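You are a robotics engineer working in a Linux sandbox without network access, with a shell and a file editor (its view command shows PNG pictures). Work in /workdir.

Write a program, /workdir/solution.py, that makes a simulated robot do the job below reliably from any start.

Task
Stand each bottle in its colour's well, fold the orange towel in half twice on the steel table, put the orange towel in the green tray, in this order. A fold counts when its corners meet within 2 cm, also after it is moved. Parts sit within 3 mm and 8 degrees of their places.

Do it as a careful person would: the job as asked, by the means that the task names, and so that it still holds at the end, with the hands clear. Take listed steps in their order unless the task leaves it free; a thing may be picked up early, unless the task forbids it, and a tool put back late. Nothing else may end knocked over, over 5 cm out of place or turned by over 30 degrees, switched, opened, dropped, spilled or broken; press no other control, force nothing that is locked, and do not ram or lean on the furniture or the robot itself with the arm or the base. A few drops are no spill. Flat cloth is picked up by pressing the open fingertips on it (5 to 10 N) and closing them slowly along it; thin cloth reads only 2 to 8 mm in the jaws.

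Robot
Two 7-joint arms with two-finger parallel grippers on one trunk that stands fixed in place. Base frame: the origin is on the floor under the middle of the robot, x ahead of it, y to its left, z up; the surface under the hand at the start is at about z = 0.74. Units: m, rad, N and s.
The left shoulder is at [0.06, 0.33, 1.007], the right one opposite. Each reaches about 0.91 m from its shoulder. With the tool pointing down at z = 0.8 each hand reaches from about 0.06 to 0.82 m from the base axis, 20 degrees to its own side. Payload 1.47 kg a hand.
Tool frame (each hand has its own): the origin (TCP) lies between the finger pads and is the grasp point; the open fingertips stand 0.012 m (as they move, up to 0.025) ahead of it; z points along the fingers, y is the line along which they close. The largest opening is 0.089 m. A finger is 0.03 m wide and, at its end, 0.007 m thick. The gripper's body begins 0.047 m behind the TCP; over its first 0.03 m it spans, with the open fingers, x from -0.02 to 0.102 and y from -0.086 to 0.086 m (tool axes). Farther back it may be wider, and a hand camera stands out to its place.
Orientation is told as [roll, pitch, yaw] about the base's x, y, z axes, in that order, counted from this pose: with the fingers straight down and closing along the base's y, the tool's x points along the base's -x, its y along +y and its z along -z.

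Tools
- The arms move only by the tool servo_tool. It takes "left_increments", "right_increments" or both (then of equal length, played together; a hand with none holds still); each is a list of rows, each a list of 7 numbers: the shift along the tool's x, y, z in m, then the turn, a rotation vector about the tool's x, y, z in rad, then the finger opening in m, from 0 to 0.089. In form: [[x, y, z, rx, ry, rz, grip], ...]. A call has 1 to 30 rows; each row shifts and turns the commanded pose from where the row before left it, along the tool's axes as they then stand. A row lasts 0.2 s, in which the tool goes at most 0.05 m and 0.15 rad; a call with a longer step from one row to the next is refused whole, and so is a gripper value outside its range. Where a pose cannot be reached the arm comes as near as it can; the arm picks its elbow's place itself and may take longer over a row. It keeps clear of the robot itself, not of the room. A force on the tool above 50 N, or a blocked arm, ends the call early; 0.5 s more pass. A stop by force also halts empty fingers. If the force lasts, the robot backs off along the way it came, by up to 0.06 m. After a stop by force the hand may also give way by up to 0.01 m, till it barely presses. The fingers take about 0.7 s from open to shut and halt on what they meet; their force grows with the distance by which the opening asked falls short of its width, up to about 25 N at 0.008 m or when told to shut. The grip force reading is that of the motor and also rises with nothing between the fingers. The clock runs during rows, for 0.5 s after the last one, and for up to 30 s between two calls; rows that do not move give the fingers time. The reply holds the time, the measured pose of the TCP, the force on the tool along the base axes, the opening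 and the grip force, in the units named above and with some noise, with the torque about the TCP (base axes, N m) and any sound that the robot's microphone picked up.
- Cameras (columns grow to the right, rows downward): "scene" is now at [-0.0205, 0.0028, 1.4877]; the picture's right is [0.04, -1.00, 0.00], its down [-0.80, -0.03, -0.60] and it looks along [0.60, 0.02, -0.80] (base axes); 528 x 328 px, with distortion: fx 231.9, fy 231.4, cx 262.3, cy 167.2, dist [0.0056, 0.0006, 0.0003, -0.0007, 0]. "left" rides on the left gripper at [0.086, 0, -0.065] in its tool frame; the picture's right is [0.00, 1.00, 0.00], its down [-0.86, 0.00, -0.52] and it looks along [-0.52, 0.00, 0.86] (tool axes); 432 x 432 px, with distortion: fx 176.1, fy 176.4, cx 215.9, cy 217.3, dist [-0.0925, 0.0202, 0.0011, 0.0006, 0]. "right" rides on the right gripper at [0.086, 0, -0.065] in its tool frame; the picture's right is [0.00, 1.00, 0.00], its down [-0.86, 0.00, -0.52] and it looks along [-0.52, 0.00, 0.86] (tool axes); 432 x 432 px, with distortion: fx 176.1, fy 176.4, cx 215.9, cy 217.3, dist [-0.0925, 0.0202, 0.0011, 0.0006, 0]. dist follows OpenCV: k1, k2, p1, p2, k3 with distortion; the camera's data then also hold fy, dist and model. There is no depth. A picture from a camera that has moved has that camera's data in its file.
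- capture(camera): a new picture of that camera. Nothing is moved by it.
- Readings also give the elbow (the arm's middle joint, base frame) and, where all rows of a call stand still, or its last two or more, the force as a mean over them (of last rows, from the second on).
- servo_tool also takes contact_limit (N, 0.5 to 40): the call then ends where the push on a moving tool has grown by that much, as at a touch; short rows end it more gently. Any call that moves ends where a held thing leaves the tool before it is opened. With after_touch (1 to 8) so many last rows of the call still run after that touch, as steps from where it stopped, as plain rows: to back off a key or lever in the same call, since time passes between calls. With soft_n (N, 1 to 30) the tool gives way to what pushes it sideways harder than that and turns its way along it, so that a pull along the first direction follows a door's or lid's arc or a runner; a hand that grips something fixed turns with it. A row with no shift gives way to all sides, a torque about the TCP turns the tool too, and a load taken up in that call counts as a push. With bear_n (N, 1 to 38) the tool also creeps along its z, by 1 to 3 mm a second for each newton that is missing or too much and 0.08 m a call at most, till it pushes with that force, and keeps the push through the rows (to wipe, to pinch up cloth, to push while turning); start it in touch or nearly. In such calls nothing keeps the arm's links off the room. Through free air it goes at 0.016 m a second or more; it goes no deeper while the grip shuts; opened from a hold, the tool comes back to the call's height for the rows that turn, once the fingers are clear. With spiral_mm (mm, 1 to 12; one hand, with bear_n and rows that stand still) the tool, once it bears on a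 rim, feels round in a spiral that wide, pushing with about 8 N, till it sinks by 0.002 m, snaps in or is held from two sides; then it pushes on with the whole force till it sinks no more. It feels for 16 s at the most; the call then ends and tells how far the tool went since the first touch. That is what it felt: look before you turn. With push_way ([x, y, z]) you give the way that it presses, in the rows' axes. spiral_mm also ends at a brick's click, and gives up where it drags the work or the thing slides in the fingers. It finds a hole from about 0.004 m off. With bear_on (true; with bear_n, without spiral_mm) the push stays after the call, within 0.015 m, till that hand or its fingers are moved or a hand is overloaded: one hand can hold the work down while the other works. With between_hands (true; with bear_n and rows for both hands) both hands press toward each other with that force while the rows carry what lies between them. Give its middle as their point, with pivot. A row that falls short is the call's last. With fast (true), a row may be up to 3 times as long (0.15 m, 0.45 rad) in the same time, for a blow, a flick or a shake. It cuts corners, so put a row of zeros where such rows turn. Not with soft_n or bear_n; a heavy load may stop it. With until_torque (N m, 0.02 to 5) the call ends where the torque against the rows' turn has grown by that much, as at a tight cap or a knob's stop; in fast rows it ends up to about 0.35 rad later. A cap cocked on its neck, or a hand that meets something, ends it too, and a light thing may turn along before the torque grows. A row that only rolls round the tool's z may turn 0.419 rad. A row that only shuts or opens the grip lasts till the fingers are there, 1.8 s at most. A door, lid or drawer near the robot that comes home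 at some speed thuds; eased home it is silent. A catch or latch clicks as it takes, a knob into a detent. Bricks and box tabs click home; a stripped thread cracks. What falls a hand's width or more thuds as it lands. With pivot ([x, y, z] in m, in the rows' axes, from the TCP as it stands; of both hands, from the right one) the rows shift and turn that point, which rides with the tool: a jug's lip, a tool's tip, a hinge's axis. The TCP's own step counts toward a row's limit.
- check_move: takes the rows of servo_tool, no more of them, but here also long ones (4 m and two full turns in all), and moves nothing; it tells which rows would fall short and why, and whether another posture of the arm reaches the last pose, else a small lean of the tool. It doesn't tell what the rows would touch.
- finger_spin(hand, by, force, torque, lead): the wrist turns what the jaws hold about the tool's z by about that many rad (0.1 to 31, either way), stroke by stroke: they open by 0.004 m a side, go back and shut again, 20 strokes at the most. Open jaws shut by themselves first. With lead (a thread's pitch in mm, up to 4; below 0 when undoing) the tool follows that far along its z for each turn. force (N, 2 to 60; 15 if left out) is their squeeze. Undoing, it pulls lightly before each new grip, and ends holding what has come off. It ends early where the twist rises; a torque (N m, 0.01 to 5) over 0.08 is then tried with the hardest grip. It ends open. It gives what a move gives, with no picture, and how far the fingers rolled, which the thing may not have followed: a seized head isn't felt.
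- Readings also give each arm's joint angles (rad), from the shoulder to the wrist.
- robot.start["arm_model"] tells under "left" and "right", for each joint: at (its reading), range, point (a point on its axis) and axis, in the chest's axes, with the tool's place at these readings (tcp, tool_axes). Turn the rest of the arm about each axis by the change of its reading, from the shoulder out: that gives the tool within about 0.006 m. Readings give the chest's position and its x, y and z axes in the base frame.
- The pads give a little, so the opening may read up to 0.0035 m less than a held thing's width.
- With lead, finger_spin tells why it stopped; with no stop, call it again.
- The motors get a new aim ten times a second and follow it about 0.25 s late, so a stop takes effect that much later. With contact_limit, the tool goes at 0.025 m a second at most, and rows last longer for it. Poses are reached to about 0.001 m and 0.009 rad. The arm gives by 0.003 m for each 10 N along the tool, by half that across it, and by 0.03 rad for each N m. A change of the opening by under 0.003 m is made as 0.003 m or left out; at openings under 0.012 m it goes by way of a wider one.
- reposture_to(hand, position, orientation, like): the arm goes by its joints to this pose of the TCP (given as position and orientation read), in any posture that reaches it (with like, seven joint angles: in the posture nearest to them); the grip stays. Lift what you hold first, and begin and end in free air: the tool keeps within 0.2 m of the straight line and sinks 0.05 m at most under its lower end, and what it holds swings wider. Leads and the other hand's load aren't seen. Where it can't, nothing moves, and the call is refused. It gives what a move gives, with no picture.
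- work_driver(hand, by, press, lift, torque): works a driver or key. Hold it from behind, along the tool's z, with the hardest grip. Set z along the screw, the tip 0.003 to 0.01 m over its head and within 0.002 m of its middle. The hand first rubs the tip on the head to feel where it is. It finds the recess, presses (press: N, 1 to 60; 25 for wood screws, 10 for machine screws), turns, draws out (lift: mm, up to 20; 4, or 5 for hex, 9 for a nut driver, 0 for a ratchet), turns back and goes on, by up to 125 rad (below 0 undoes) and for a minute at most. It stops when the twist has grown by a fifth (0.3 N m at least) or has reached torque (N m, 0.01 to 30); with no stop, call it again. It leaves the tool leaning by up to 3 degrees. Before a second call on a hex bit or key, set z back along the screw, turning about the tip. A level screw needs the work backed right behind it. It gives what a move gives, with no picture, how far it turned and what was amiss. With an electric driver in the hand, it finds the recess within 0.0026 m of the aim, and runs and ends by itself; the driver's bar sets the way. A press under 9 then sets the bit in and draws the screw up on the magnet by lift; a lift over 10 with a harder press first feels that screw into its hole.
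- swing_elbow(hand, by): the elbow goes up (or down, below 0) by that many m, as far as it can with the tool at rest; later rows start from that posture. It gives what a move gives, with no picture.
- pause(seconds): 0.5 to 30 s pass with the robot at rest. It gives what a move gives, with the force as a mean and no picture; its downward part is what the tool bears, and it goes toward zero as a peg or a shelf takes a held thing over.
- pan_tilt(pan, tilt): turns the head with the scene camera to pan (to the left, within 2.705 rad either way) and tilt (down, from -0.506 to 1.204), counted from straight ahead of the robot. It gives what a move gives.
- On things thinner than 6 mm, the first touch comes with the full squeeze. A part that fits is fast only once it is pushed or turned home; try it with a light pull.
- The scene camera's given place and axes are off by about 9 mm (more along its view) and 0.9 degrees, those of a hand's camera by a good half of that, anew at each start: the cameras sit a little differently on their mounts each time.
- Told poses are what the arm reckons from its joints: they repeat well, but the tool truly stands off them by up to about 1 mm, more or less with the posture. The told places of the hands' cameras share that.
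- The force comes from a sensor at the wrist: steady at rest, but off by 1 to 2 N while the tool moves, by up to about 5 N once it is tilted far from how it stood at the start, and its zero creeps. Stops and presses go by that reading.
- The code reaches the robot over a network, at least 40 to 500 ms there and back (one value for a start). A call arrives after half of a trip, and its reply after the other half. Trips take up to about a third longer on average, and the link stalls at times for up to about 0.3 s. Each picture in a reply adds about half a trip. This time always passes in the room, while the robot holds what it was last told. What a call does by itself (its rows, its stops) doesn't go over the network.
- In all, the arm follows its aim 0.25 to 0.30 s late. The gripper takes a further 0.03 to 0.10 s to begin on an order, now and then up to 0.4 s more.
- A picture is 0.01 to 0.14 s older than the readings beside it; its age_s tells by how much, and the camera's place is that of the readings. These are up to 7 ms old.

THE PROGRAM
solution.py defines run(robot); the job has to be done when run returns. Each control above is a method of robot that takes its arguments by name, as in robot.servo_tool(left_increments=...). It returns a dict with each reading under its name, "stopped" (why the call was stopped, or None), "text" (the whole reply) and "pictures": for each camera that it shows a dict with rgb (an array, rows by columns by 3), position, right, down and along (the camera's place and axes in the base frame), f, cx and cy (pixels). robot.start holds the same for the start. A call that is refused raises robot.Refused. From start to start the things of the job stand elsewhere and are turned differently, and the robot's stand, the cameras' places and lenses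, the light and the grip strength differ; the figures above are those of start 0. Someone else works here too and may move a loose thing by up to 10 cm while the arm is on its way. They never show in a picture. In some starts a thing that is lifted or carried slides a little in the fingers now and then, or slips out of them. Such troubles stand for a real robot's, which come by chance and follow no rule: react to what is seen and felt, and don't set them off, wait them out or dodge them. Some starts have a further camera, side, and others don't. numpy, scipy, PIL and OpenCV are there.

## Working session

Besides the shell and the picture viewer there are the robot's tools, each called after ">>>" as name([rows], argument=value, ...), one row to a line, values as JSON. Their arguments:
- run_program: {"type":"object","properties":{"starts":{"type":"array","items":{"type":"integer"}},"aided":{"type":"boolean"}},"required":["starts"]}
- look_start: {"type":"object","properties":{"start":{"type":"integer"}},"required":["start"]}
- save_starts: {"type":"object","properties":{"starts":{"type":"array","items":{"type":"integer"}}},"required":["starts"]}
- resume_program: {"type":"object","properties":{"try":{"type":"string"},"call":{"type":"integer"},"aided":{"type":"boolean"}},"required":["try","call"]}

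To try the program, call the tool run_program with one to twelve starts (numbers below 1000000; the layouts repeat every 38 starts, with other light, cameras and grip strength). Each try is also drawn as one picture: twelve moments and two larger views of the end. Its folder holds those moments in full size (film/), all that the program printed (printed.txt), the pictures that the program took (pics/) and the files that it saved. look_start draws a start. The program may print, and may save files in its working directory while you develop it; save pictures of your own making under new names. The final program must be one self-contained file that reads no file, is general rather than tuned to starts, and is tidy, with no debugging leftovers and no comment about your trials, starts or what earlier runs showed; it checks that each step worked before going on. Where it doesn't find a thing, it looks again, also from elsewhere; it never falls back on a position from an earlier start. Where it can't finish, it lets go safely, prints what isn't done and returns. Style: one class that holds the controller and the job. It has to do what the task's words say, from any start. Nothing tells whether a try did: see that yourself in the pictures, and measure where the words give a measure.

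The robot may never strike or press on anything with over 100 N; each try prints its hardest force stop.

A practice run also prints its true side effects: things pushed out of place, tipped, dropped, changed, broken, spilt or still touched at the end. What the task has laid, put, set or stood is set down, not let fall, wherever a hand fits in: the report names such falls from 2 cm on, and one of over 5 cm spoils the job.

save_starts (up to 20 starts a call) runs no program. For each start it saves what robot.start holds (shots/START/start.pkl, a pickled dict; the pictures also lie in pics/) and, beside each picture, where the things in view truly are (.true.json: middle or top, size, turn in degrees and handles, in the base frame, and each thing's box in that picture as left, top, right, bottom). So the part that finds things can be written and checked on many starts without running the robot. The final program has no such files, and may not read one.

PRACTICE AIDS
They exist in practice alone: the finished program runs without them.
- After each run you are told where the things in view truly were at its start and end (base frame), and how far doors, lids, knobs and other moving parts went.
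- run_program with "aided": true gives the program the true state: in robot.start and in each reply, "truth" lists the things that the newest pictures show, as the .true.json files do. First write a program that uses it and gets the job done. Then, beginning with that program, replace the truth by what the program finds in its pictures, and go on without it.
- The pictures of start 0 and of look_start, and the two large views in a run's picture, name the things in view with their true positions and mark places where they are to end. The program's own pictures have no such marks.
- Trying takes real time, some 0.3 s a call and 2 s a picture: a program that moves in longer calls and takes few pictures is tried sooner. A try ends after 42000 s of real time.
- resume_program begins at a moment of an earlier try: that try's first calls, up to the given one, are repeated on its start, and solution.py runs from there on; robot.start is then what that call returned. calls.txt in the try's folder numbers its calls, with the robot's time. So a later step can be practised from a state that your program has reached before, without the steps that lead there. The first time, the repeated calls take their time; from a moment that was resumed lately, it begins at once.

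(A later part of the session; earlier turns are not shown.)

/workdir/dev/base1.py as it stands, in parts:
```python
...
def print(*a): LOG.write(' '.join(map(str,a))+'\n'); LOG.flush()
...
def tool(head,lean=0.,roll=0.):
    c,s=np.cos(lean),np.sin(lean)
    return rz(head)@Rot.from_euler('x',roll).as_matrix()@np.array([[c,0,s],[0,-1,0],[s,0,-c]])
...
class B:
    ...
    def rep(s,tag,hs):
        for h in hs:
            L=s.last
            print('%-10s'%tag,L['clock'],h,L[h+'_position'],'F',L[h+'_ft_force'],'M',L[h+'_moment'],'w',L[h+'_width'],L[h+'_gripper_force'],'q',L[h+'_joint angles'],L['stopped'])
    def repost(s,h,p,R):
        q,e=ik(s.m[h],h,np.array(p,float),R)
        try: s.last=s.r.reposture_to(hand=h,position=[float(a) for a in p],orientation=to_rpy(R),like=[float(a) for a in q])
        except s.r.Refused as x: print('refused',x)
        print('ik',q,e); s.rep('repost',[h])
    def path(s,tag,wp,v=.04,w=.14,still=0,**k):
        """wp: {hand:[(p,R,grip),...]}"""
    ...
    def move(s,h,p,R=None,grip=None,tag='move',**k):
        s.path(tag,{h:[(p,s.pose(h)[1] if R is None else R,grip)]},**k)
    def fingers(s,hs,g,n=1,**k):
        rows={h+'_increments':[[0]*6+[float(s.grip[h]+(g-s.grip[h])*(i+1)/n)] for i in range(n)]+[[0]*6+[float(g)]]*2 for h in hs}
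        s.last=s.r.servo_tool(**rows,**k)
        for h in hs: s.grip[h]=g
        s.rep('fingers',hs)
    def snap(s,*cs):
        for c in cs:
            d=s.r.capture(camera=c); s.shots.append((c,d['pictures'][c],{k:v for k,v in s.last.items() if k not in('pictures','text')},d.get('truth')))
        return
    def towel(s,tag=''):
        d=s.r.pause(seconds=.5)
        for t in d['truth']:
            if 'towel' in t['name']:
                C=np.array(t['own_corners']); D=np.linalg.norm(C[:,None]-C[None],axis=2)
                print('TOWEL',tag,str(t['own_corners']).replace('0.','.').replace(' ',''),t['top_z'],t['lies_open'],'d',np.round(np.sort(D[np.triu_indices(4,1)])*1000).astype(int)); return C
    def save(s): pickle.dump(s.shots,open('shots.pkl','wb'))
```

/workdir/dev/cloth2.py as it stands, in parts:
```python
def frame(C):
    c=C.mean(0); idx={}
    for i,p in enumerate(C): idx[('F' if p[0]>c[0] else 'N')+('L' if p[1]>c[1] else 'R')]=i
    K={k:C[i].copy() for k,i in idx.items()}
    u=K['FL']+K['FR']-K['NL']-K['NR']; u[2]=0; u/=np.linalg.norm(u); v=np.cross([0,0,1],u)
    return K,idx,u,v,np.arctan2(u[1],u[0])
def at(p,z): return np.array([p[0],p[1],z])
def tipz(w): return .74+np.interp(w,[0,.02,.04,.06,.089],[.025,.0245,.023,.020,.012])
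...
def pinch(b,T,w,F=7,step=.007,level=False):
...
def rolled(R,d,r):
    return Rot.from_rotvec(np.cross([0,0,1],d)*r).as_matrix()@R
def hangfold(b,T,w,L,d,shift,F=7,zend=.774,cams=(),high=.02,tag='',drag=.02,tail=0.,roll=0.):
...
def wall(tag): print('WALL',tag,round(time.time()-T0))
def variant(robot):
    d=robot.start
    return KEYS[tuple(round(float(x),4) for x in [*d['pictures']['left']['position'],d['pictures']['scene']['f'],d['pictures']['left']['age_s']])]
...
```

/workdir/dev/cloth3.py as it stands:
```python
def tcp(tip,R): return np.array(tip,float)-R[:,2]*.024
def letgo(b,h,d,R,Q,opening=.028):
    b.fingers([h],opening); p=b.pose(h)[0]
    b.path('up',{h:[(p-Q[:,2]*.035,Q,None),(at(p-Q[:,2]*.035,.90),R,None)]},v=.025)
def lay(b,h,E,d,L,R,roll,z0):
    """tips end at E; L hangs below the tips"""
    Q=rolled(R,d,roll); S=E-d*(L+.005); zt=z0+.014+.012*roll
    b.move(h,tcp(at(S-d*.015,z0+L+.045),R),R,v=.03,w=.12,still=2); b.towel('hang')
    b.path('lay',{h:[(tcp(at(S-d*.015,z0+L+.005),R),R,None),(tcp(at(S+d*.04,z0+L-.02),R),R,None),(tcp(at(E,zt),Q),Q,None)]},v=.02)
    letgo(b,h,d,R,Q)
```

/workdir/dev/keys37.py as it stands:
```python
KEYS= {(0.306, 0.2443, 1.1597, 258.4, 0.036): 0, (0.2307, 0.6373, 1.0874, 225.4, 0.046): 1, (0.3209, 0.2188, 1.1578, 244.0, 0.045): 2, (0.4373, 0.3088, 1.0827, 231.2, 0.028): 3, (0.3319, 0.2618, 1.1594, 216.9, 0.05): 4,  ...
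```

View /workdir/dev/a.png

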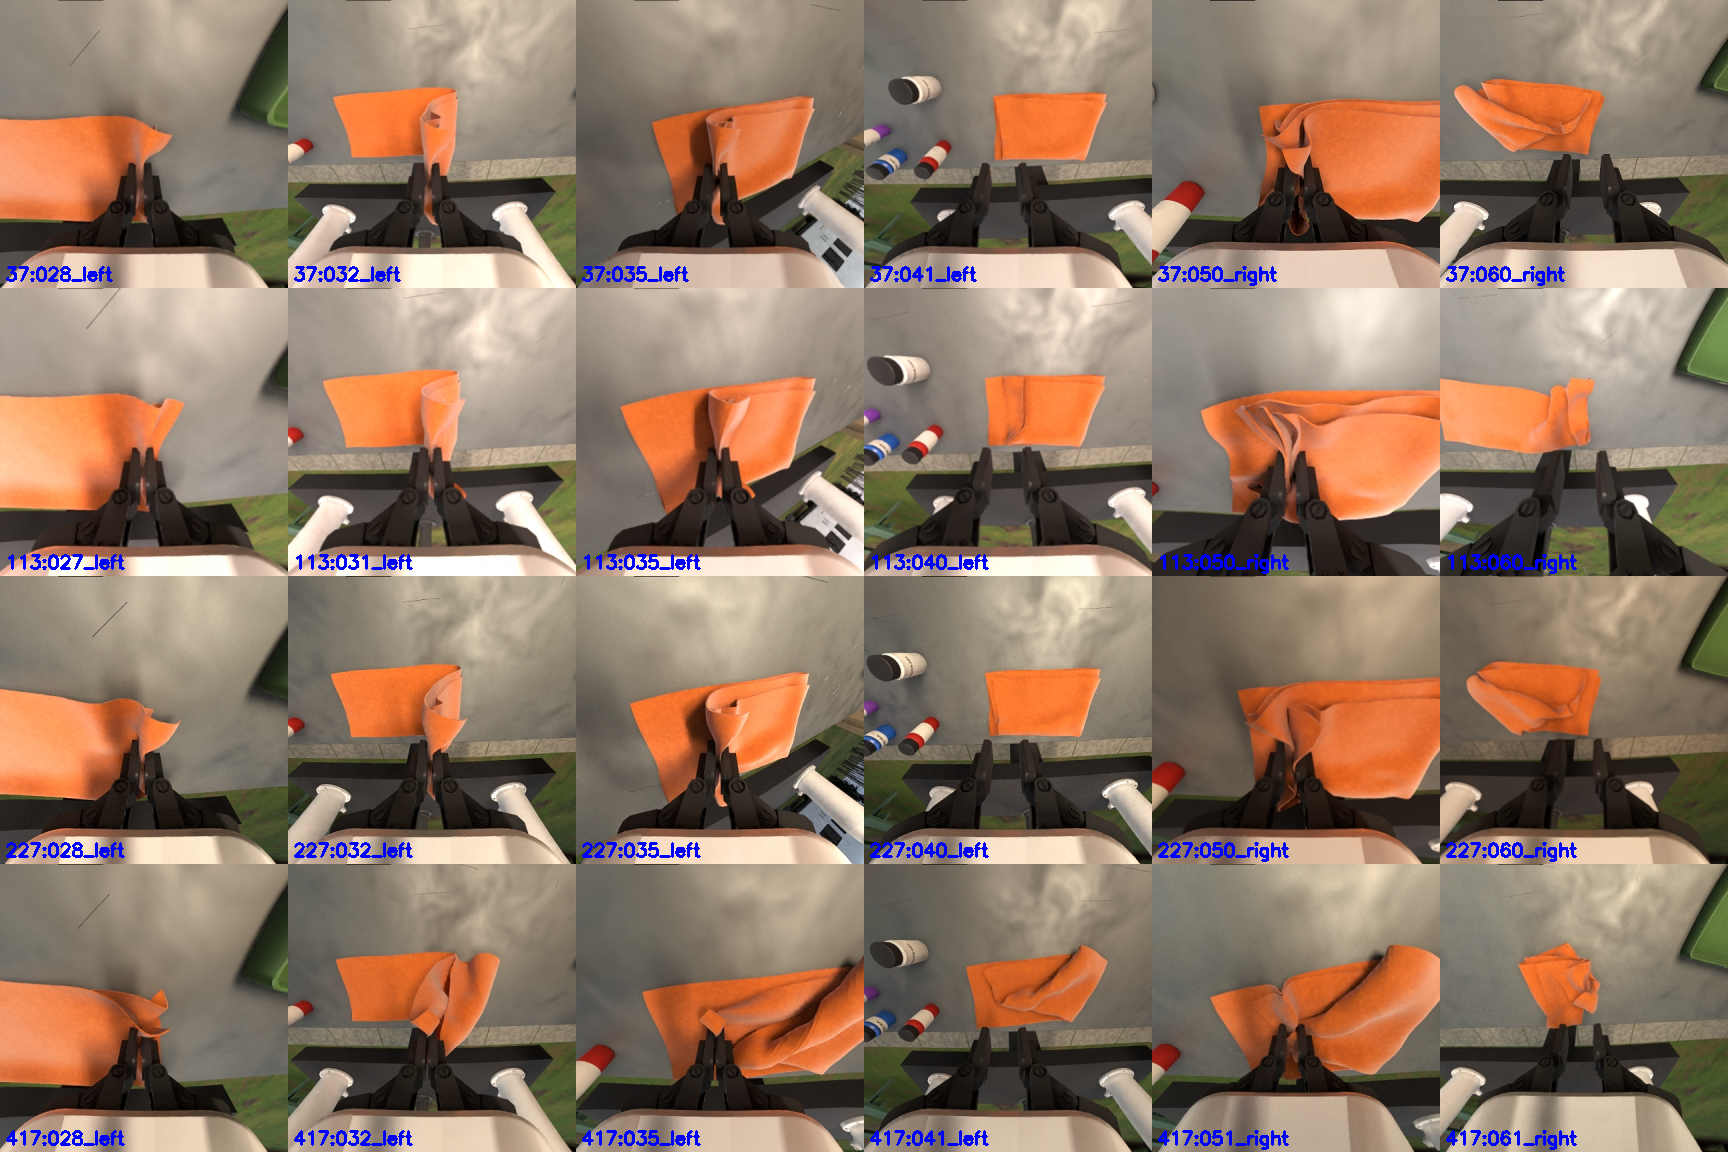

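```bash
cd /workdir/dev; cat >> cloth3.py <<'E'
UP=np.array([0,0,1.])
def edgepinch(b,h,e,d,R,D,dz,F,level,gap=.013):
    I=at(e-d*D,.74); w=D+gap
    def pose(w,dz,up=0.,ah=None):
        r=np.arcsin(min(.4,dz/(w+.007))); Q=rolled(R,d,r); n=d*np.cos(r)-UP*np.sin(r)
        return I+UP*(dz+up)+n*w/2-Q[:,2]*(tipz(w)-.74 if ah is None else ah),Q
    b.path('above',{h:[(*pose(w,dz,u),w) for u in (.06,.02,.01,.003)]})
    M0,F0=np.array(b.last[h+'_moment']),np.array(b.last[h+'_ft_force'])
    def share():
        f=np.array(b.last[h+'_ft_force'])-F0; m=np.array(b.last[h+'_moment'])-M0-np.cross(b.pose(h)[1][:,2]*.02,f)
        s=-(m@np.cross(UP,d))/(w/2+.0035)/max(f[2],1); print('share %.2f f %.1f dz %.1f z %.1f'%(s,f[2],dz*1000,(b.pose(h)[0][2]-pose(w,dz)[0][2])*1000)); return s
    def row(A,Bq,g): return [*map(float,A[1].T@(Bq[0]-A[0])),*map(float,Rot.from_matrix(A[1].T@Bq[1]).as_rotvec()),float(g)]
    b.fingers([h],w,n=2,bear_n=F,bear_on=True); s=share()
    for it in range(level):
        if abs(s)<.3: break
        z=dz-.0015*np.clip(s,-1,1)
        b.last=b.r.servo_tool(**{h+'_increments':[row(pose(w,dz),pose(w,z,(dz-z)/2),w)]+[[0]*6+[w]]*3},bear_n=F,bear_on=True); dz=z; s=share()
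    ws=np.linspace(w,.014,int((w-.014)/.0035)+1); P=[pose(g,dz,ah=(tipz(g)+tipz(w))/2-.74) for g in ws]
    rows=[row(A,Bq,g) for A,Bq,g in zip(P,P[1:],ws[1:])]+[[0]*7]
    b.last=b.r.servo_tool(**{h+'_increments':rows},bear_n=F); b.grip[h]=0; b.rep('shut',[h])
E
cat > exp.py <<'E'
def run(robot):
    b=B(robot); var=variant(robot); rng=np.random.default_rng(var+90); J=lambda: np.r_[rng.uniform(-.0015,.0015,2),0]
    D4,dz4,F4,lev,q4=[(.046,.007,10,3,.058),(.046,.007,6,0,.058),(.036,.007,10,3,.058),(.046,.009,10,0,.058),(.056,.007,10,3,.058),(.046,.005,10,0,.058),
                      (.046,.007,10,3,.04),(.046,.007,6,3,.058),(.036,.007,6,0,.04),(.028,.007,10,3,.058),(.046,.007,14,3,.058),(.046,.007,10,0,.04)][var]
    roll=.45; mode=var%3
    print('variant',var,mode,D4,dz4,F4,lev,q4)
    C=b.towel(); c=C.mean(0); K,idx,u,v,a=frame(C)
    tray=[t for t in robot.start['truth'] if t['name']=='tray'][0]
    b.repost('right',[.45,-.3,1.0],tool(0)); b.repost('left',[.45,.25,1.0],tool(0))
    T={'left':((K['NL']+K['FL'])/2-v*.02+J(),tool(a-np.pi/2)),'right':((K['NR']+K['FR'])/2+v*.02+J(),tool(a+np.pi/2))}
    C=hangfold(b,T,.047,.14,-u,-u*.15,tag='1'); wall('fold1')
    Rc,Lc=C[:2].mean(0),C[2:].mean(0); v=(Lc-Rc)*[1,1,0]; v/=np.linalg.norm(v); u=np.cross(v,[0,0,1]); a=np.arctan2(u[1],u[0]); R=tool(a)
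    q=.058; p=Rc-u*q+J(); h='left'
    b.move('right',[.42,-.45,.98],tool(0)); b.move(h,at(p,.88),R)
    if mode==0: pinch(b,{h:(p+v*.02,R)},.048,10); A=.042
    else: edgepinch(b,h,p,-v,R,[0,.044,.036][mode],.0035,10,3,gap=.009); A=[0,.042,.034][mode]
    b.snap(h); C=b.towel('pinched2')
    e=C[2:].mean(0)-u*q; mid=e-v*.21
    b.path('flip',{h:[(tcp(at(mid-v*.03,.74+.19-A),R),R,None),(tcp(at(mid+v*.03,.74+.19-A),R),R,None)]},v=.02); C=b.towel('top2')
    E=C[2:].mean(0)-u*q-v*A; Q=rolled(R,v,roll)
    b.move(h,tcp(at(E,.756+.012*roll),Q),Q,v=.02)
    letgo(b,h,v,R,Q); b.snap(h); C=b.towel('free2'); wall('fold2')
    b.move(h,[.42,.42,.98],tool(0)); h='right'; A=D4; L=.20-A; d=v
    for n in (4,5,3):
        p=C.mean(0)-u*q4+J(); b.move(h,at(p-d*.02,.88),R)
        edgepinch(b,h,p,d,R,D4,dz4,F4,lev); b.snap(h); b.towel('pinched%d'%n)
        b.move(h,tcp(at(p-d*.12,.74+L+(.07 if n==3 else .045)),R),R,v=.025)
        if n==3: break
        lay(b,h,p-d*(.28-A),-d,L,R,roll,.74); b.snap(h); C=b.towel('free%d'%n); d=-d
        if np.ptp(C@v)>.1: wall('end'); b.save(); return
    ty=np.radians(tray['yaw']+90); tu=np.array([np.cos(ty),np.sin(ty),0]); tu*=np.sign(tu[0]); tc=np.array(tray['top'])
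    R2=tool(np.arctan2(tu[1],tu[0])+np.pi/2); E=tc+tu*(.10-A)
    b.move(h,tcp(at(E-tu*(L+.02),.74+L+.07),R2),R2,v=.03,w=.12)
    lay(b,h,E,tu,L,R2,roll*.8,.744)
    b.move(h,at(tc-tu*.05,.90),tool(0,.54),.089); b.snap(h); b.towel('free3'); wall('end')
    b.save()
E
cd ..; cat dev/base1.py dev/cloth2.py dev/cloth3.py dev/keys37.py dev/exp.py > solution.py; python3 - <<'E'
import solution as S, numpy as np
R=S.tool(0); d=np.array([0,1.,0]); Q=S.rolled(R,d,.2); print(Q[:,2],Q[:,1])
# force up at the outer finger: moment about TCP
print(-(np.cross(d*.03,[0,0,10])@np.cross([0,0,1],d))/.03/10)
E
rm -f log.txt
```

```text
[ 0.     -0.1987 -0.9801] [ 0.     -0.9801  0.1987]
1.0
```

```bash
cd /workdir; ls dev runs | head -150; cat dev/base1.py
```

```text
dev:
a.png
b.png
base0.py
base1.py
brief.py
cal3.pkl
cloth1.py
cloth2.py
cloth3.py
corn.py
exp.py
geo.py
keys.py
keys37.py
kin.py
layouts.py
mont.py
scene_0.png
scene_12.png
scene_24.png
scene_36.png
show.py
t1.py
t2.py
t3.py
t4.py
t5.py
trays.py
truth.py

runs:
002_start1
004_start0
005_start11
006_start23
006_start36
006_start37
007_start13
007_start16
007_start23
007_start3
007_start36
007_start37
008_start3
010_start113
010_start151
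010_start189
010_start227
010_start265
010_start303
010_start341
010_start37
010_start379
010_start417
010_start455
010_start75
011_start113
011_start151
011_start189
011_start227
011_start265
011_start303
011_start341
011_start37
011_start379
011_start417
011_start455
011_start75
012_start113
012_start151
012_start189
012_start227
012_start265
012_start303
012_start341
012_start37
012_start379
012_start417
012_start455
012_start75
013_start113
013_start151
013_start189
013_start227
013_start265
013_start303
013_start341
013_start37
013_start379
013_start417
013_start455
013_start75
014_start494
014_start498
014_start500
014_start503
014_start504
014_start507
014_start510
014_start513
014_start515
014_start520
014_start523
014_start527
015_start113
015_start151
015_start189
015_start227
015_start265
015_start303
015_start341
015_start37
015_start379
015_start417
015_start455
015_start75
import numpy as np, pickle, time, cv2
from scipy.spatial.transform import Rotation as Rot
np.set_printoptions(precision=4,suppress=True,linewidth=160)
LOG=open('log.txt','w')
def print(*a): LOG.write(' '.join(map(str,a))+'\n'); LOG.flush()
R0=np.diag([-1.,1.,-1.])
def rpy(o): return Rot.from_euler('xyz',o).as_matrix()@R0
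def to_rpy(R): return [float(a) for a in Rot.from_matrix(R@R0).as_euler('xyz')]
def rz(a): return Rot.from_euler('z',a).as_matrix()
def tool(head,lean=0.,roll=0.):
    c,s=np.cos(lean),np.sin(lean)
    return rz(head)@Rot.from_euler('x',roll).as_matrix()@np.array([[c,0,s],[0,-1,0],[s,0,-c]])
CH=np.array([0,0,1.007])
def fk(m,q):
    R=np.eye(3);t=np.zeros(3);P=[];A=[]
    for p,a,d in zip(np.array(m['point']),np.array(m['axis']),np.array(q)-m['at']):
        P.append(R@p+t);A.append(R@a)
        Q=cv2.Rodrigues(a/np.linalg.norm(a)*d)[0]
        t=t+R@(p-Q@p);R=R@Q
    return R@m['tcp']+t+CH,R@np.array(m['tool_axes']).T,np.array(P)+CH,np.array(A)
def ik(m,h,p,R):
    sg=1 if h=='right' else -1
    sh=np.array(m['point'][0]); az=np.arctan2(p[1]-sh[1],p[0]-sh[0])
    hd=np.arctan2(R[1,0],R[0,0]); d=(hd-az+np.pi)%(2*np.pi)-np.pi
    q0=np.array([sg*az,.2,0,1.9,0,1.0,-sg*d]); q=q0.copy()
    lo,hi=np.array(m['range']).T
    for i in range(80):
        t,Q,P,A=fk(m,q)
        e=np.r_[p-t,.3*cv2.Rodrigues(R@Q.T)[0].ravel()]
        J=np.vstack([np.cross(A,t-P).T,.3*A.T])
        J=np.vstack([J,[0,0,.05,0,0,0,0]]); e=np.r_[e,-.05*q[2]]
        dq=np.linalg.solve(J.T@J+1e-4*np.eye(7),J.T@e)
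        q=np.clip(q+dq*min(1,.4/max(1e-9,abs(dq).max())),lo+.05,hi-.05)
        if abs(e).max()<1e-4: break
    return q,np.linalg.norm(e[:6])
class B:
    def __init__(s,robot):
        s.r=robot; s.last=robot.start; s.grip={h:min(.089,robot.start[h+'_width']) for h in('left','right')}; s.shots=[]
        s.m=robot.start.get('arm_model')
    def pose(s,h): return np.array(s.last[h+'_position']),rpy(s.last[h+'_orientation'])
    def rep(s,tag,hs):
        for h in hs:
            L=s.last
            print('%-10s'%tag,L['clock'],h,L[h+'_position'],'F',L[h+'_ft_force'],'M',L[h+'_moment'],'w',L[h+'_width'],L[h+'_gripper_force'],'q',L[h+'_joint angles'],L['stopped'])
    def repost(s,h,p,R):
        q,e=ik(s.m[h],h,np.array(p,float),R)
        try: s.last=s.r.reposture_to(hand=h,position=[float(a) for a in p],orientation=to_rpy(R),like=[float(a) for a in q])
        except s.r.Refused as x: print('refused',x)
        print('ik',q,e); s.rep('repost',[h])
    def path(s,tag,wp,v=.04,w=.14,still=0,**k):
        """wp: {hand:[(p,R,grip),...]}"""
        rows={h:[] for h in wp}; cur={h:s.pose(h) for h in wp}
        for j in range(len(next(iter(wp.values())))):
            n=1;seg={}
            for h in wp:
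                p,R,g=wp[h][j]; p=np.array(p,float); p0,Ra=cur[h]
                rv=Rot.from_matrix(Ra.T@R).as_rotvec(); seg[h]=(p0,Ra,p,rv,s.grip[h],s.grip[h] if g is None else g)
                n=max(n,int(np.ceil(max(np.linalg.norm(p-p0)/v,np.linalg.norm(rv)/w))))
                cur[h]=(p,R)
            for h,(p0,Ra,p,rv,g0,g) in seg.items():
                for i in range(n):
                    Ri=Ra@Rot.from_rotvec(rv*i/n).as_matrix()
                    rows[h].append([*map(float,Ri.T@(p-p0)/n),*map(float,rv/n),float(g)])
                s.grip[h]=g
        for h in wp: rows[h]+=[[0]*6+[float(s.grip[h])]]*still
        N=len(next(iter(rows.values())))
        for i in range(0,N,30):
            s.last=s.r.servo_tool(**{h+'_increments':r[i:i+30] for h,r in rows.items()},**k)
            if s.last['stopped']: break
        s.rep(tag,wp)
    def move(s,h,p,R=None,grip=None,tag='move',**k):
        s.path(tag,{h:[(p,s.pose(h)[1] if R is None else R,grip)]},**k)
    def fingers(s,hs,g,n=1,**k):
        rows={h+'_increments':[[0]*6+[float(s.grip[h]+(g-s.grip[h])*(i+1)/n)] for i in range(n)]+[[0]*6+[float(g)]]*2 for h in hs}
        s.last=s.r.servo_tool(**rows,**k)
        for h in hs: s.grip[h]=g
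        s.rep('fingers',hs)
    def snap(s,*cs):
        for c in cs:
            d=s.r.capture(camera=c); s.shots.append((c,d['pictures'][c],{k:v for k,v in s.last.items() if k not in('pictures','text')},d.get('truth')))
        return
    def towel(s,tag=''):
        d=s.r.pause(seconds=.5)
        for t in d['truth']:
            if 'towel' in t['name']:
                C=np.array(t['own_corners']); D=np.linalg.norm(C[:,None]-C[None],axis=2)
                print('TOWEL',tag,str(t['own_corners']).replace('0.','.').replace(' ',''),t['top_z'],t['lies_open'],'d',np.round(np.sort(D[np.triu_indices(4,1)])*1000).astype(int)); return C
    def save(s): pickle.dump(s.shots,open('shots.pkl','wb'))
```

```bash
cd /workdir; cat dev/cloth2.py dev/cloth3.py dev/keys37.py dev/exp.py
```

```text
def frame(C):
    c=C.mean(0); idx={}
    for i,p in enumerate(C): idx[('F' if p[0]>c[0] else 'N')+('L' if p[1]>c[1] else 'R')]=i
    K={k:C[i].copy() for k,i in idx.items()}
    u=K['FL']+K['FR']-K['NL']-K['NR']; u[2]=0; u/=np.linalg.norm(u); v=np.cross([0,0,1],u)
    return K,idx,u,v,np.arctan2(u[1],u[0])
def at(p,z): return np.array([p[0],p[1],z])
def tipz(w): return .74+np.interp(w,[0,.02,.04,.06,.089],[.025,.0245,.023,.020,.012])
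def tipoff(p,R,z):
    """TCP place so that the fingertips are over p"""
    return at(p-R[:,2]*.024,z+.015*abs(R[2,0]))
RS=[0]
def pinch(b,T,w,F=7,step=.007,level=False):
    b.path('above',{h:[(tipoff(p,R,.84),R,w),(tipoff(p,R,tipz(w)+.02),R,w),(tipoff(p,R,tipz(w)+.012),R,w),(tipoff(p,R,tipz(w)+.005),R,w)] for h,(p,R) in T.items()})
    M0={h:np.array(b.last[h+'_moment']) for h in T}
    b.fingers(list(T),w,n=2,bear_n=F)
    if level:
        for it in range(2):
            rows={}
            for h in T:
                R=b.pose(h)[1]; m=R.T@(np.array(b.last[h+'_moment'])-M0[h]); print('level',m)
                rows[h+'_increments']=[[0,0,0,float(np.clip(m[0]*.04,-.02,.02)),0,0,w]]+[[0]*6+[w]]*2
            b.last=b.r.servo_tool(**rows,bear_n=F); b.rep('lev',T)
    last=.02 if RS[0]==1 else .013
    ws=list(np.linspace(w,last,int(np.ceil((w-last)/step))+1)[1:])+[0]
    b.last=b.r.servo_tool(**{h+'_increments':[[0]*6+[float(x)] for x in ws] for h in T},bear_n=F)
    for h in T: b.grip[h]=0
    b.rep('shut',T)
    weak=[h for h in T if b.last[h+'_gripper_force']<12]
    if RS[0]==2 and weak:
        b.last=b.r.servo_tool(**{h+'_increments':[[0]*6+[.009],[0]*7] for h in weak})
        b.rep('shut',T)
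def rolled(R,d,r):
    return Rot.from_rotvec(np.cross([0,0,1],d)*r).as_matrix()@R
def hangfold(b,T,w,L,d,shift,F=7,zend=.774,cams=(),high=.02,tag='',drag=.02,tail=0.,roll=0.):
    pinch(b,T,w,F); b.snap(*cams); b.towel('pinched'+tag)
    H=.747+L
    P={h:b.pose(h)[0] for h in T}
    n=H-zend
    S={h:P[h]+shift-d*(n+drag+tail) for h in T}
    b.path('lift',{h:[(at(P[h],H+high),R,None)] for h,(p,R) in T.items()},v=.025); b.snap(*cams); b.towel('hang'+tag)
    b.path('over',{h:[(at(S[h]-d*.015,H+high),R,None)] for h,(p,R) in T.items()},v=.025,still=2)
    Q={h:rolled(R,d,roll) for h,(p,R) in T.items()}
    b.path('lay',{h:[(at(S[h]-d*.015,H+.003),R,None),(at(S[h]+d*(drag+.02),H-.02),R,None),(at(P[h]+shift-d*tail,zend),Q[h],None),(at(P[h]+shift,zend),Q[h],None)] for h,(p,R) in T.items()},v=.02)
    if tail: b.towel('laid'+tag)
    b.fingers(list(T),.025)
    b.path('up',{h:[(at(P[h]+shift+d*.015,zend+.01),Q[h],None),(at(P[h]+shift+d*.015,.88),R,None)] for h,(p,R) in T.items()})
    return b.towel('free'+tag)
T0=time.time()
def wall(tag): print('WALL',tag,round(time.time()-T0))
def variant(robot):
    d=robot.start
    return KEYS[tuple(round(float(x),4) for x in [*d['pictures']['left']['position'],d['pictures']['scene']['f'],d['pictures']['left']['age_s']])]
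def back(pic,px,z):
    K=np.array([[pic['f'],0,pic['cx']],[0,pic.get('fy',pic['f']),pic['cy']],[0,0,1.]])
    n=cv2.undistortPoints(np.asarray(px,float).reshape(-1,1,2),K,np.array(pic['dist'],float)).reshape(-1,2)
    D=n[:,:1]*np.array(pic['right'])+n[:,1:]*np.array(pic['down'])+np.array(pic['along']); o=np.array(pic['position'])
    return o+D*((z-o[2])/np.minimum(D[:,2:],-1e-6))
def orange(pic):
    im=cv2.GaussianBlur(pic['rgb'].astype(np.float32),(0,0),.8)+4; R,G,Bl=im.transpose(2,0,1)
    m=((R>1.22*G)&(R>1.35*Bl)&(G>Bl*.98)&(R>70)).astype(np.uint8)
    n,lab,st,_=cv2.connectedComponentsWithStats(m)
    return lab==1+np.argmax(st[1:,4])
def spine(pic,E,d):
    P=back(pic,np.argwhere(orange(pic))[:,::-1],.752)-E; l=np.cross([0,0,1],d)
    s,t=P@d,P@l
    end=np.percentile(s[abs(t)<.018],99.7); k=(s>end-.05)&(s<end-.025)
    return end,np.percentile(t[k],.5),np.percentile(t[k],99.5)
def regrasp(b,h,S,d,R,w,F,depth,roll):
    """S: the spine's end; the outer fingertip starts 4 mm beyond it and the jaws shut `depth` inside it"""
    Q=rolled(R,d,roll); c,s=np.cos(roll),np.sin(roll)
    def tcp(x,w,up):
        ah=tipz(w)-.74
        return at(S+d*(x-w/2*c+ah*s),.74+up+ah*c+(w/2+.007)*s)
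    up=.004 if not F else .001
    b.path('above',{h:[(tcp(.004,w,.06),Q,w),(tcp(.004,w,.02),Q,w),(tcp(.004,w,.01),Q,w),(tcp(.004,w,up+(.004 if not roll and F else 0)),Q,w)]})
    k={'bear_n':F} if F and not roll else {}
    if k: b.fingers([h],w,n=2,**k)
    ws=np.linspace(w,.013,int((w-.013)/.0035)+1); xs=.004-(.004+depth)*(w-ws)/(w-.005)
    P=np.array([tcp(x,g,up) for x,g in zip(xs,ws)]); D=np.diff(P,axis=0)
    if k: D[:,2]=0
    rows=[[*map(float,Q.T@x),0,0,0,float(g)] for x,g in zip(D,ws[1:])]+[[0]*7]
    b.last=b.r.servo_tool(**{h+'_increments':rows},**k); b.grip[h]=0; b.rep('shut',[h])
    return Q
def tcp(tip,R): return np.array(tip,float)-R[:,2]*.024
def letgo(b,h,d,R,Q,opening=.028):
    b.fingers([h],opening); p=b.pose(h)[0]
    b.path('up',{h:[(p-Q[:,2]*.035,Q,None),(at(p-Q[:,2]*.035,.90),R,None)]},v=.025)
def lay(b,h,E,d,L,R,roll,z0):
    """tips end at E; L hangs below the tips"""
    Q=rolled(R,d,roll); S=E-d*(L+.005); zt=z0+.014+.012*roll
    b.move(h,tcp(at(S-d*.015,z0+L+.045),R),R,v=.03,w=.12,still=2); b.towel('hang')
    b.path('lay',{h:[(tcp(at(S-d*.015,z0+L+.005),R),R,None),(tcp(at(S+d*.04,z0+L-.02),R),R,None),(tcp(at(E,zt),Q),Q,None)]},v=.02)
    letgo(b,h,d,R,Q)
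UP=np.array([0,0,1.])
def edgepinch(b,h,e,d,R,D,dz,F,level,gap=.013):
    I=at(e-d*D,.74); w=D+gap
    def pose(w,dz,up=0.,ah=None):
        r=np.arcsin(min(.4,dz/(w+.007))); Q=rolled(R,d,r); n=d*np.cos(r)-UP*np.sin(r)
        return I+UP*(dz+up)+n*w/2-Q[:,2]*(tipz(w)-.74 if ah is None else ah),Q
    b.path('above',{h:[(*pose(w,dz,u),w) for u in (.06,.02,.01,.003)]})
    M0,F0=np.array(b.last[h+'_moment']),np.array(b.last[h+'_ft_force'])
    def share():
        f=np.array(b.last[h+'_ft_force'])-F0; m=np.array(b.last[h+'_moment'])-M0-np.cross(b.pose(h)[1][:,2]*.02,f)
        s=-(m@np.cross(UP,d))/(w/2+.0035)/max(f[2],1); print('share %.2f f %.1f dz %.1f z %.1f'%(s,f[2],dz*1000,(b.pose(h)[0][2]-pose(w,dz)[0][2])*1000)); return s
    def row(A,Bq,g): return [*map(float,A[1].T@(Bq[0]-A[0])),*map(float,Rot.from_matrix(A[1].T@Bq[1]).as_rotvec()),float(g)]
    b.fingers([h],w,n=2,bear_n=F,bear_on=True); s=share()
    for it in range(level):
        if abs(s)<.3: break
        z=dz-.0015*np.clip(s,-1,1)
        b.last=b.r.servo_tool(**{h+'_increments':[row(pose(w,dz),pose(w,z,(dz-z)/2),w)]+[[0]*6+[w]]*3},bear_n=F,bear_on=True); dz=z; s=share()
    ws=np.linspace(w,.014,int((w-.014)/.0035)+1); P=[pose(g,dz,ah=(tipz(g)+tipz(w))/2-.74) for g in ws]
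    rows=[row(A,Bq,g) for A,Bq,g in zip(P,P[1:],ws[1:])]+[[0]*7]
    b.last=b.r.servo_tool(**{h+'_increments':rows},bear_n=F); b.grip[h]=0; b.rep('shut',[h])
KEYS= {(0.306, 0.2443, 1.1597, 258.4, 0.036): 0, (0.2307, 0.6373, 1.0874, 225.4, 0.046): 1, (0.3209, 0.2188, 1.1578, 244.0, 0.045): 2, (0.4373, 0.3088, 1.0827, 231.2, 0.028): 3, (0.3319, 0.2618, 1.1594, 216.9, 0.05): 4, (0.4021, 0.3145, 1.0731, 222.3, 0.036): 5, (0.3037, 0.2478, 1.1292, 226.3, 0.037): 6, (0.2315, 0.6361, 1.1238, 253.9, 0.018): 7, (0.2945, 0.2646, 1.1471, 203.2, 0.129): 8, (0.3753, 0.3, 1.0514, 240.8, 0.077): 9, (0.231, 0.6377, 1.0788, 243.7, 0.04): 10, (0.2323, 0.6367, 1.1112, 267.6, 0.043): 11}
def run(robot):
    b=B(robot); var=variant(robot); rng=np.random.default_rng(var+90); J=lambda: np.r_[rng.uniform(-.0015,.0015,2),0]
    D4,dz4,F4,lev,q4=[(.046,.007,10,3,.058),(.046,.007,6,0,.058),(.036,.007,10,3,.058),(.046,.009,10,0,.058),(.056,.007,10,3,.058),(.046,.005,10,0,.058),
                      (.046,.007,10,3,.04),(.046,.007,6,3,.058),(.036,.007,6,0,.04),(.028,.007,10,3,.058),(.046,.007,14,3,.058),(.046,.007,10,0,.04)][var]
    roll=.45; mode=var%3
    print('variant',var,mode,D4,dz4,F4,lev,q4)
    C=b.towel(); c=C.mean(0); K,idx,u,v,a=frame(C)
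    tray=[t for t in robot.start['truth'] if t['name']=='tray'][0]
    b.repost('right',[.45,-.3,1.0],tool(0)); b.repost('left',[.45,.25,1.0],tool(0))
    T={'left':((K['NL']+K['FL'])/2-v*.02+J(),tool(a-np.pi/2)),'right':((K['NR']+K['FR'])/2+v*.02+J(),tool(a+np.pi/2))}
    C=hangfold(b,T,.047,.14,-u,-u*.15,tag='1'); wall('fold1')
    Rc,Lc=C[:2].mean(0),C[2:].mean(0); v=(Lc-Rc)*[1,1,0]; v/=np.linalg.norm(v); u=np.cross(v,[0,0,1]); a=np.arctan2(u[1],u[0]); R=tool(a)
    q=.058; p=Rc-u*q+J(); h='left'
    b.move('right',[.42,-.45,.98],tool(0)); b.move(h,at(p,.88),R)
    if mode==0: pinch(b,{h:(p+v*.02,R)},.048,10); A=.042
    else: edgepinch(b,h,p,-v,R,[0,.044,.036][mode],.0035,10,3,gap=.009); A=[0,.042,.034][mode]
    b.snap(h); C=b.towel('pinched2')
    e=C[2:].mean(0)-u*q; mid=e-v*.21
    b.path('flip',{h:[(tcp(at(mid-v*.03,.74+.19-A),R),R,None),(tcp(at(mid+v*.03,.74+.19-A),R),R,None)]},v=.02); C=b.towel('top2')
    E=C[2:].mean(0)-u*q-v*A; Q=rolled(R,v,roll)
    b.move(h,tcp(at(E,.756+.012*roll),Q),Q,v=.02)
    letgo(b,h,v,R,Q); b.snap(h); C=b.towel('free2'); wall('fold2')
    b.move(h,[.42,.42,.98],tool(0)); h='right'; A=D4; L=.20-A; d=v
    for n in (4,5,3):
        p=C.mean(0)-u*q4+J(); b.move(h,at(p-d*.02,.88),R)
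        edgepinch(b,h,p,d,R,D4,dz4,F4,lev); b.snap(h); b.towel('pinched%d'%n)
        b.move(h,tcp(at(p-d*.12,.74+L+(.07 if n==3 else .045)),R),R,v=.025)
        if n==3: break
        lay(b,h,p-d*(.28-A),-d,L,R,roll,.74); b.snap(h); C=b.towel('free%d'%n); d=-d
        if np.ptp(C@v)>.1: wall('end'); b.save(); return
    ty=np.radians(tray['yaw']+90); tu=np.array([np.cos(ty),np.sin(ty),0]); tu*=np.sign(tu[0]); tc=np.array(tray['top'])
    R2=tool(np.arctan2(tu[1],tu[0])+np.pi/2); E=tc+tu*(.10-A)
    b.move(h,tcp(at(E-tu*(L+.02),.74+L+.07),R2),R2,v=.03,w=.12)
    lay(b,h,E,tu,L,R2,roll*.8,.744)
    b.move(h,at(tc-tu*.05,.90),tool(0,.54),.089); b.snap(h); b.towel('free3'); wall('end')
    b.save()
```

```bash
cd /workdir; cat dev/base1.py dev/cloth2.py dev/cloth3.py dev/keys37.py dev/exp.py | diff - solution.py && echo same
```

```text
same
```

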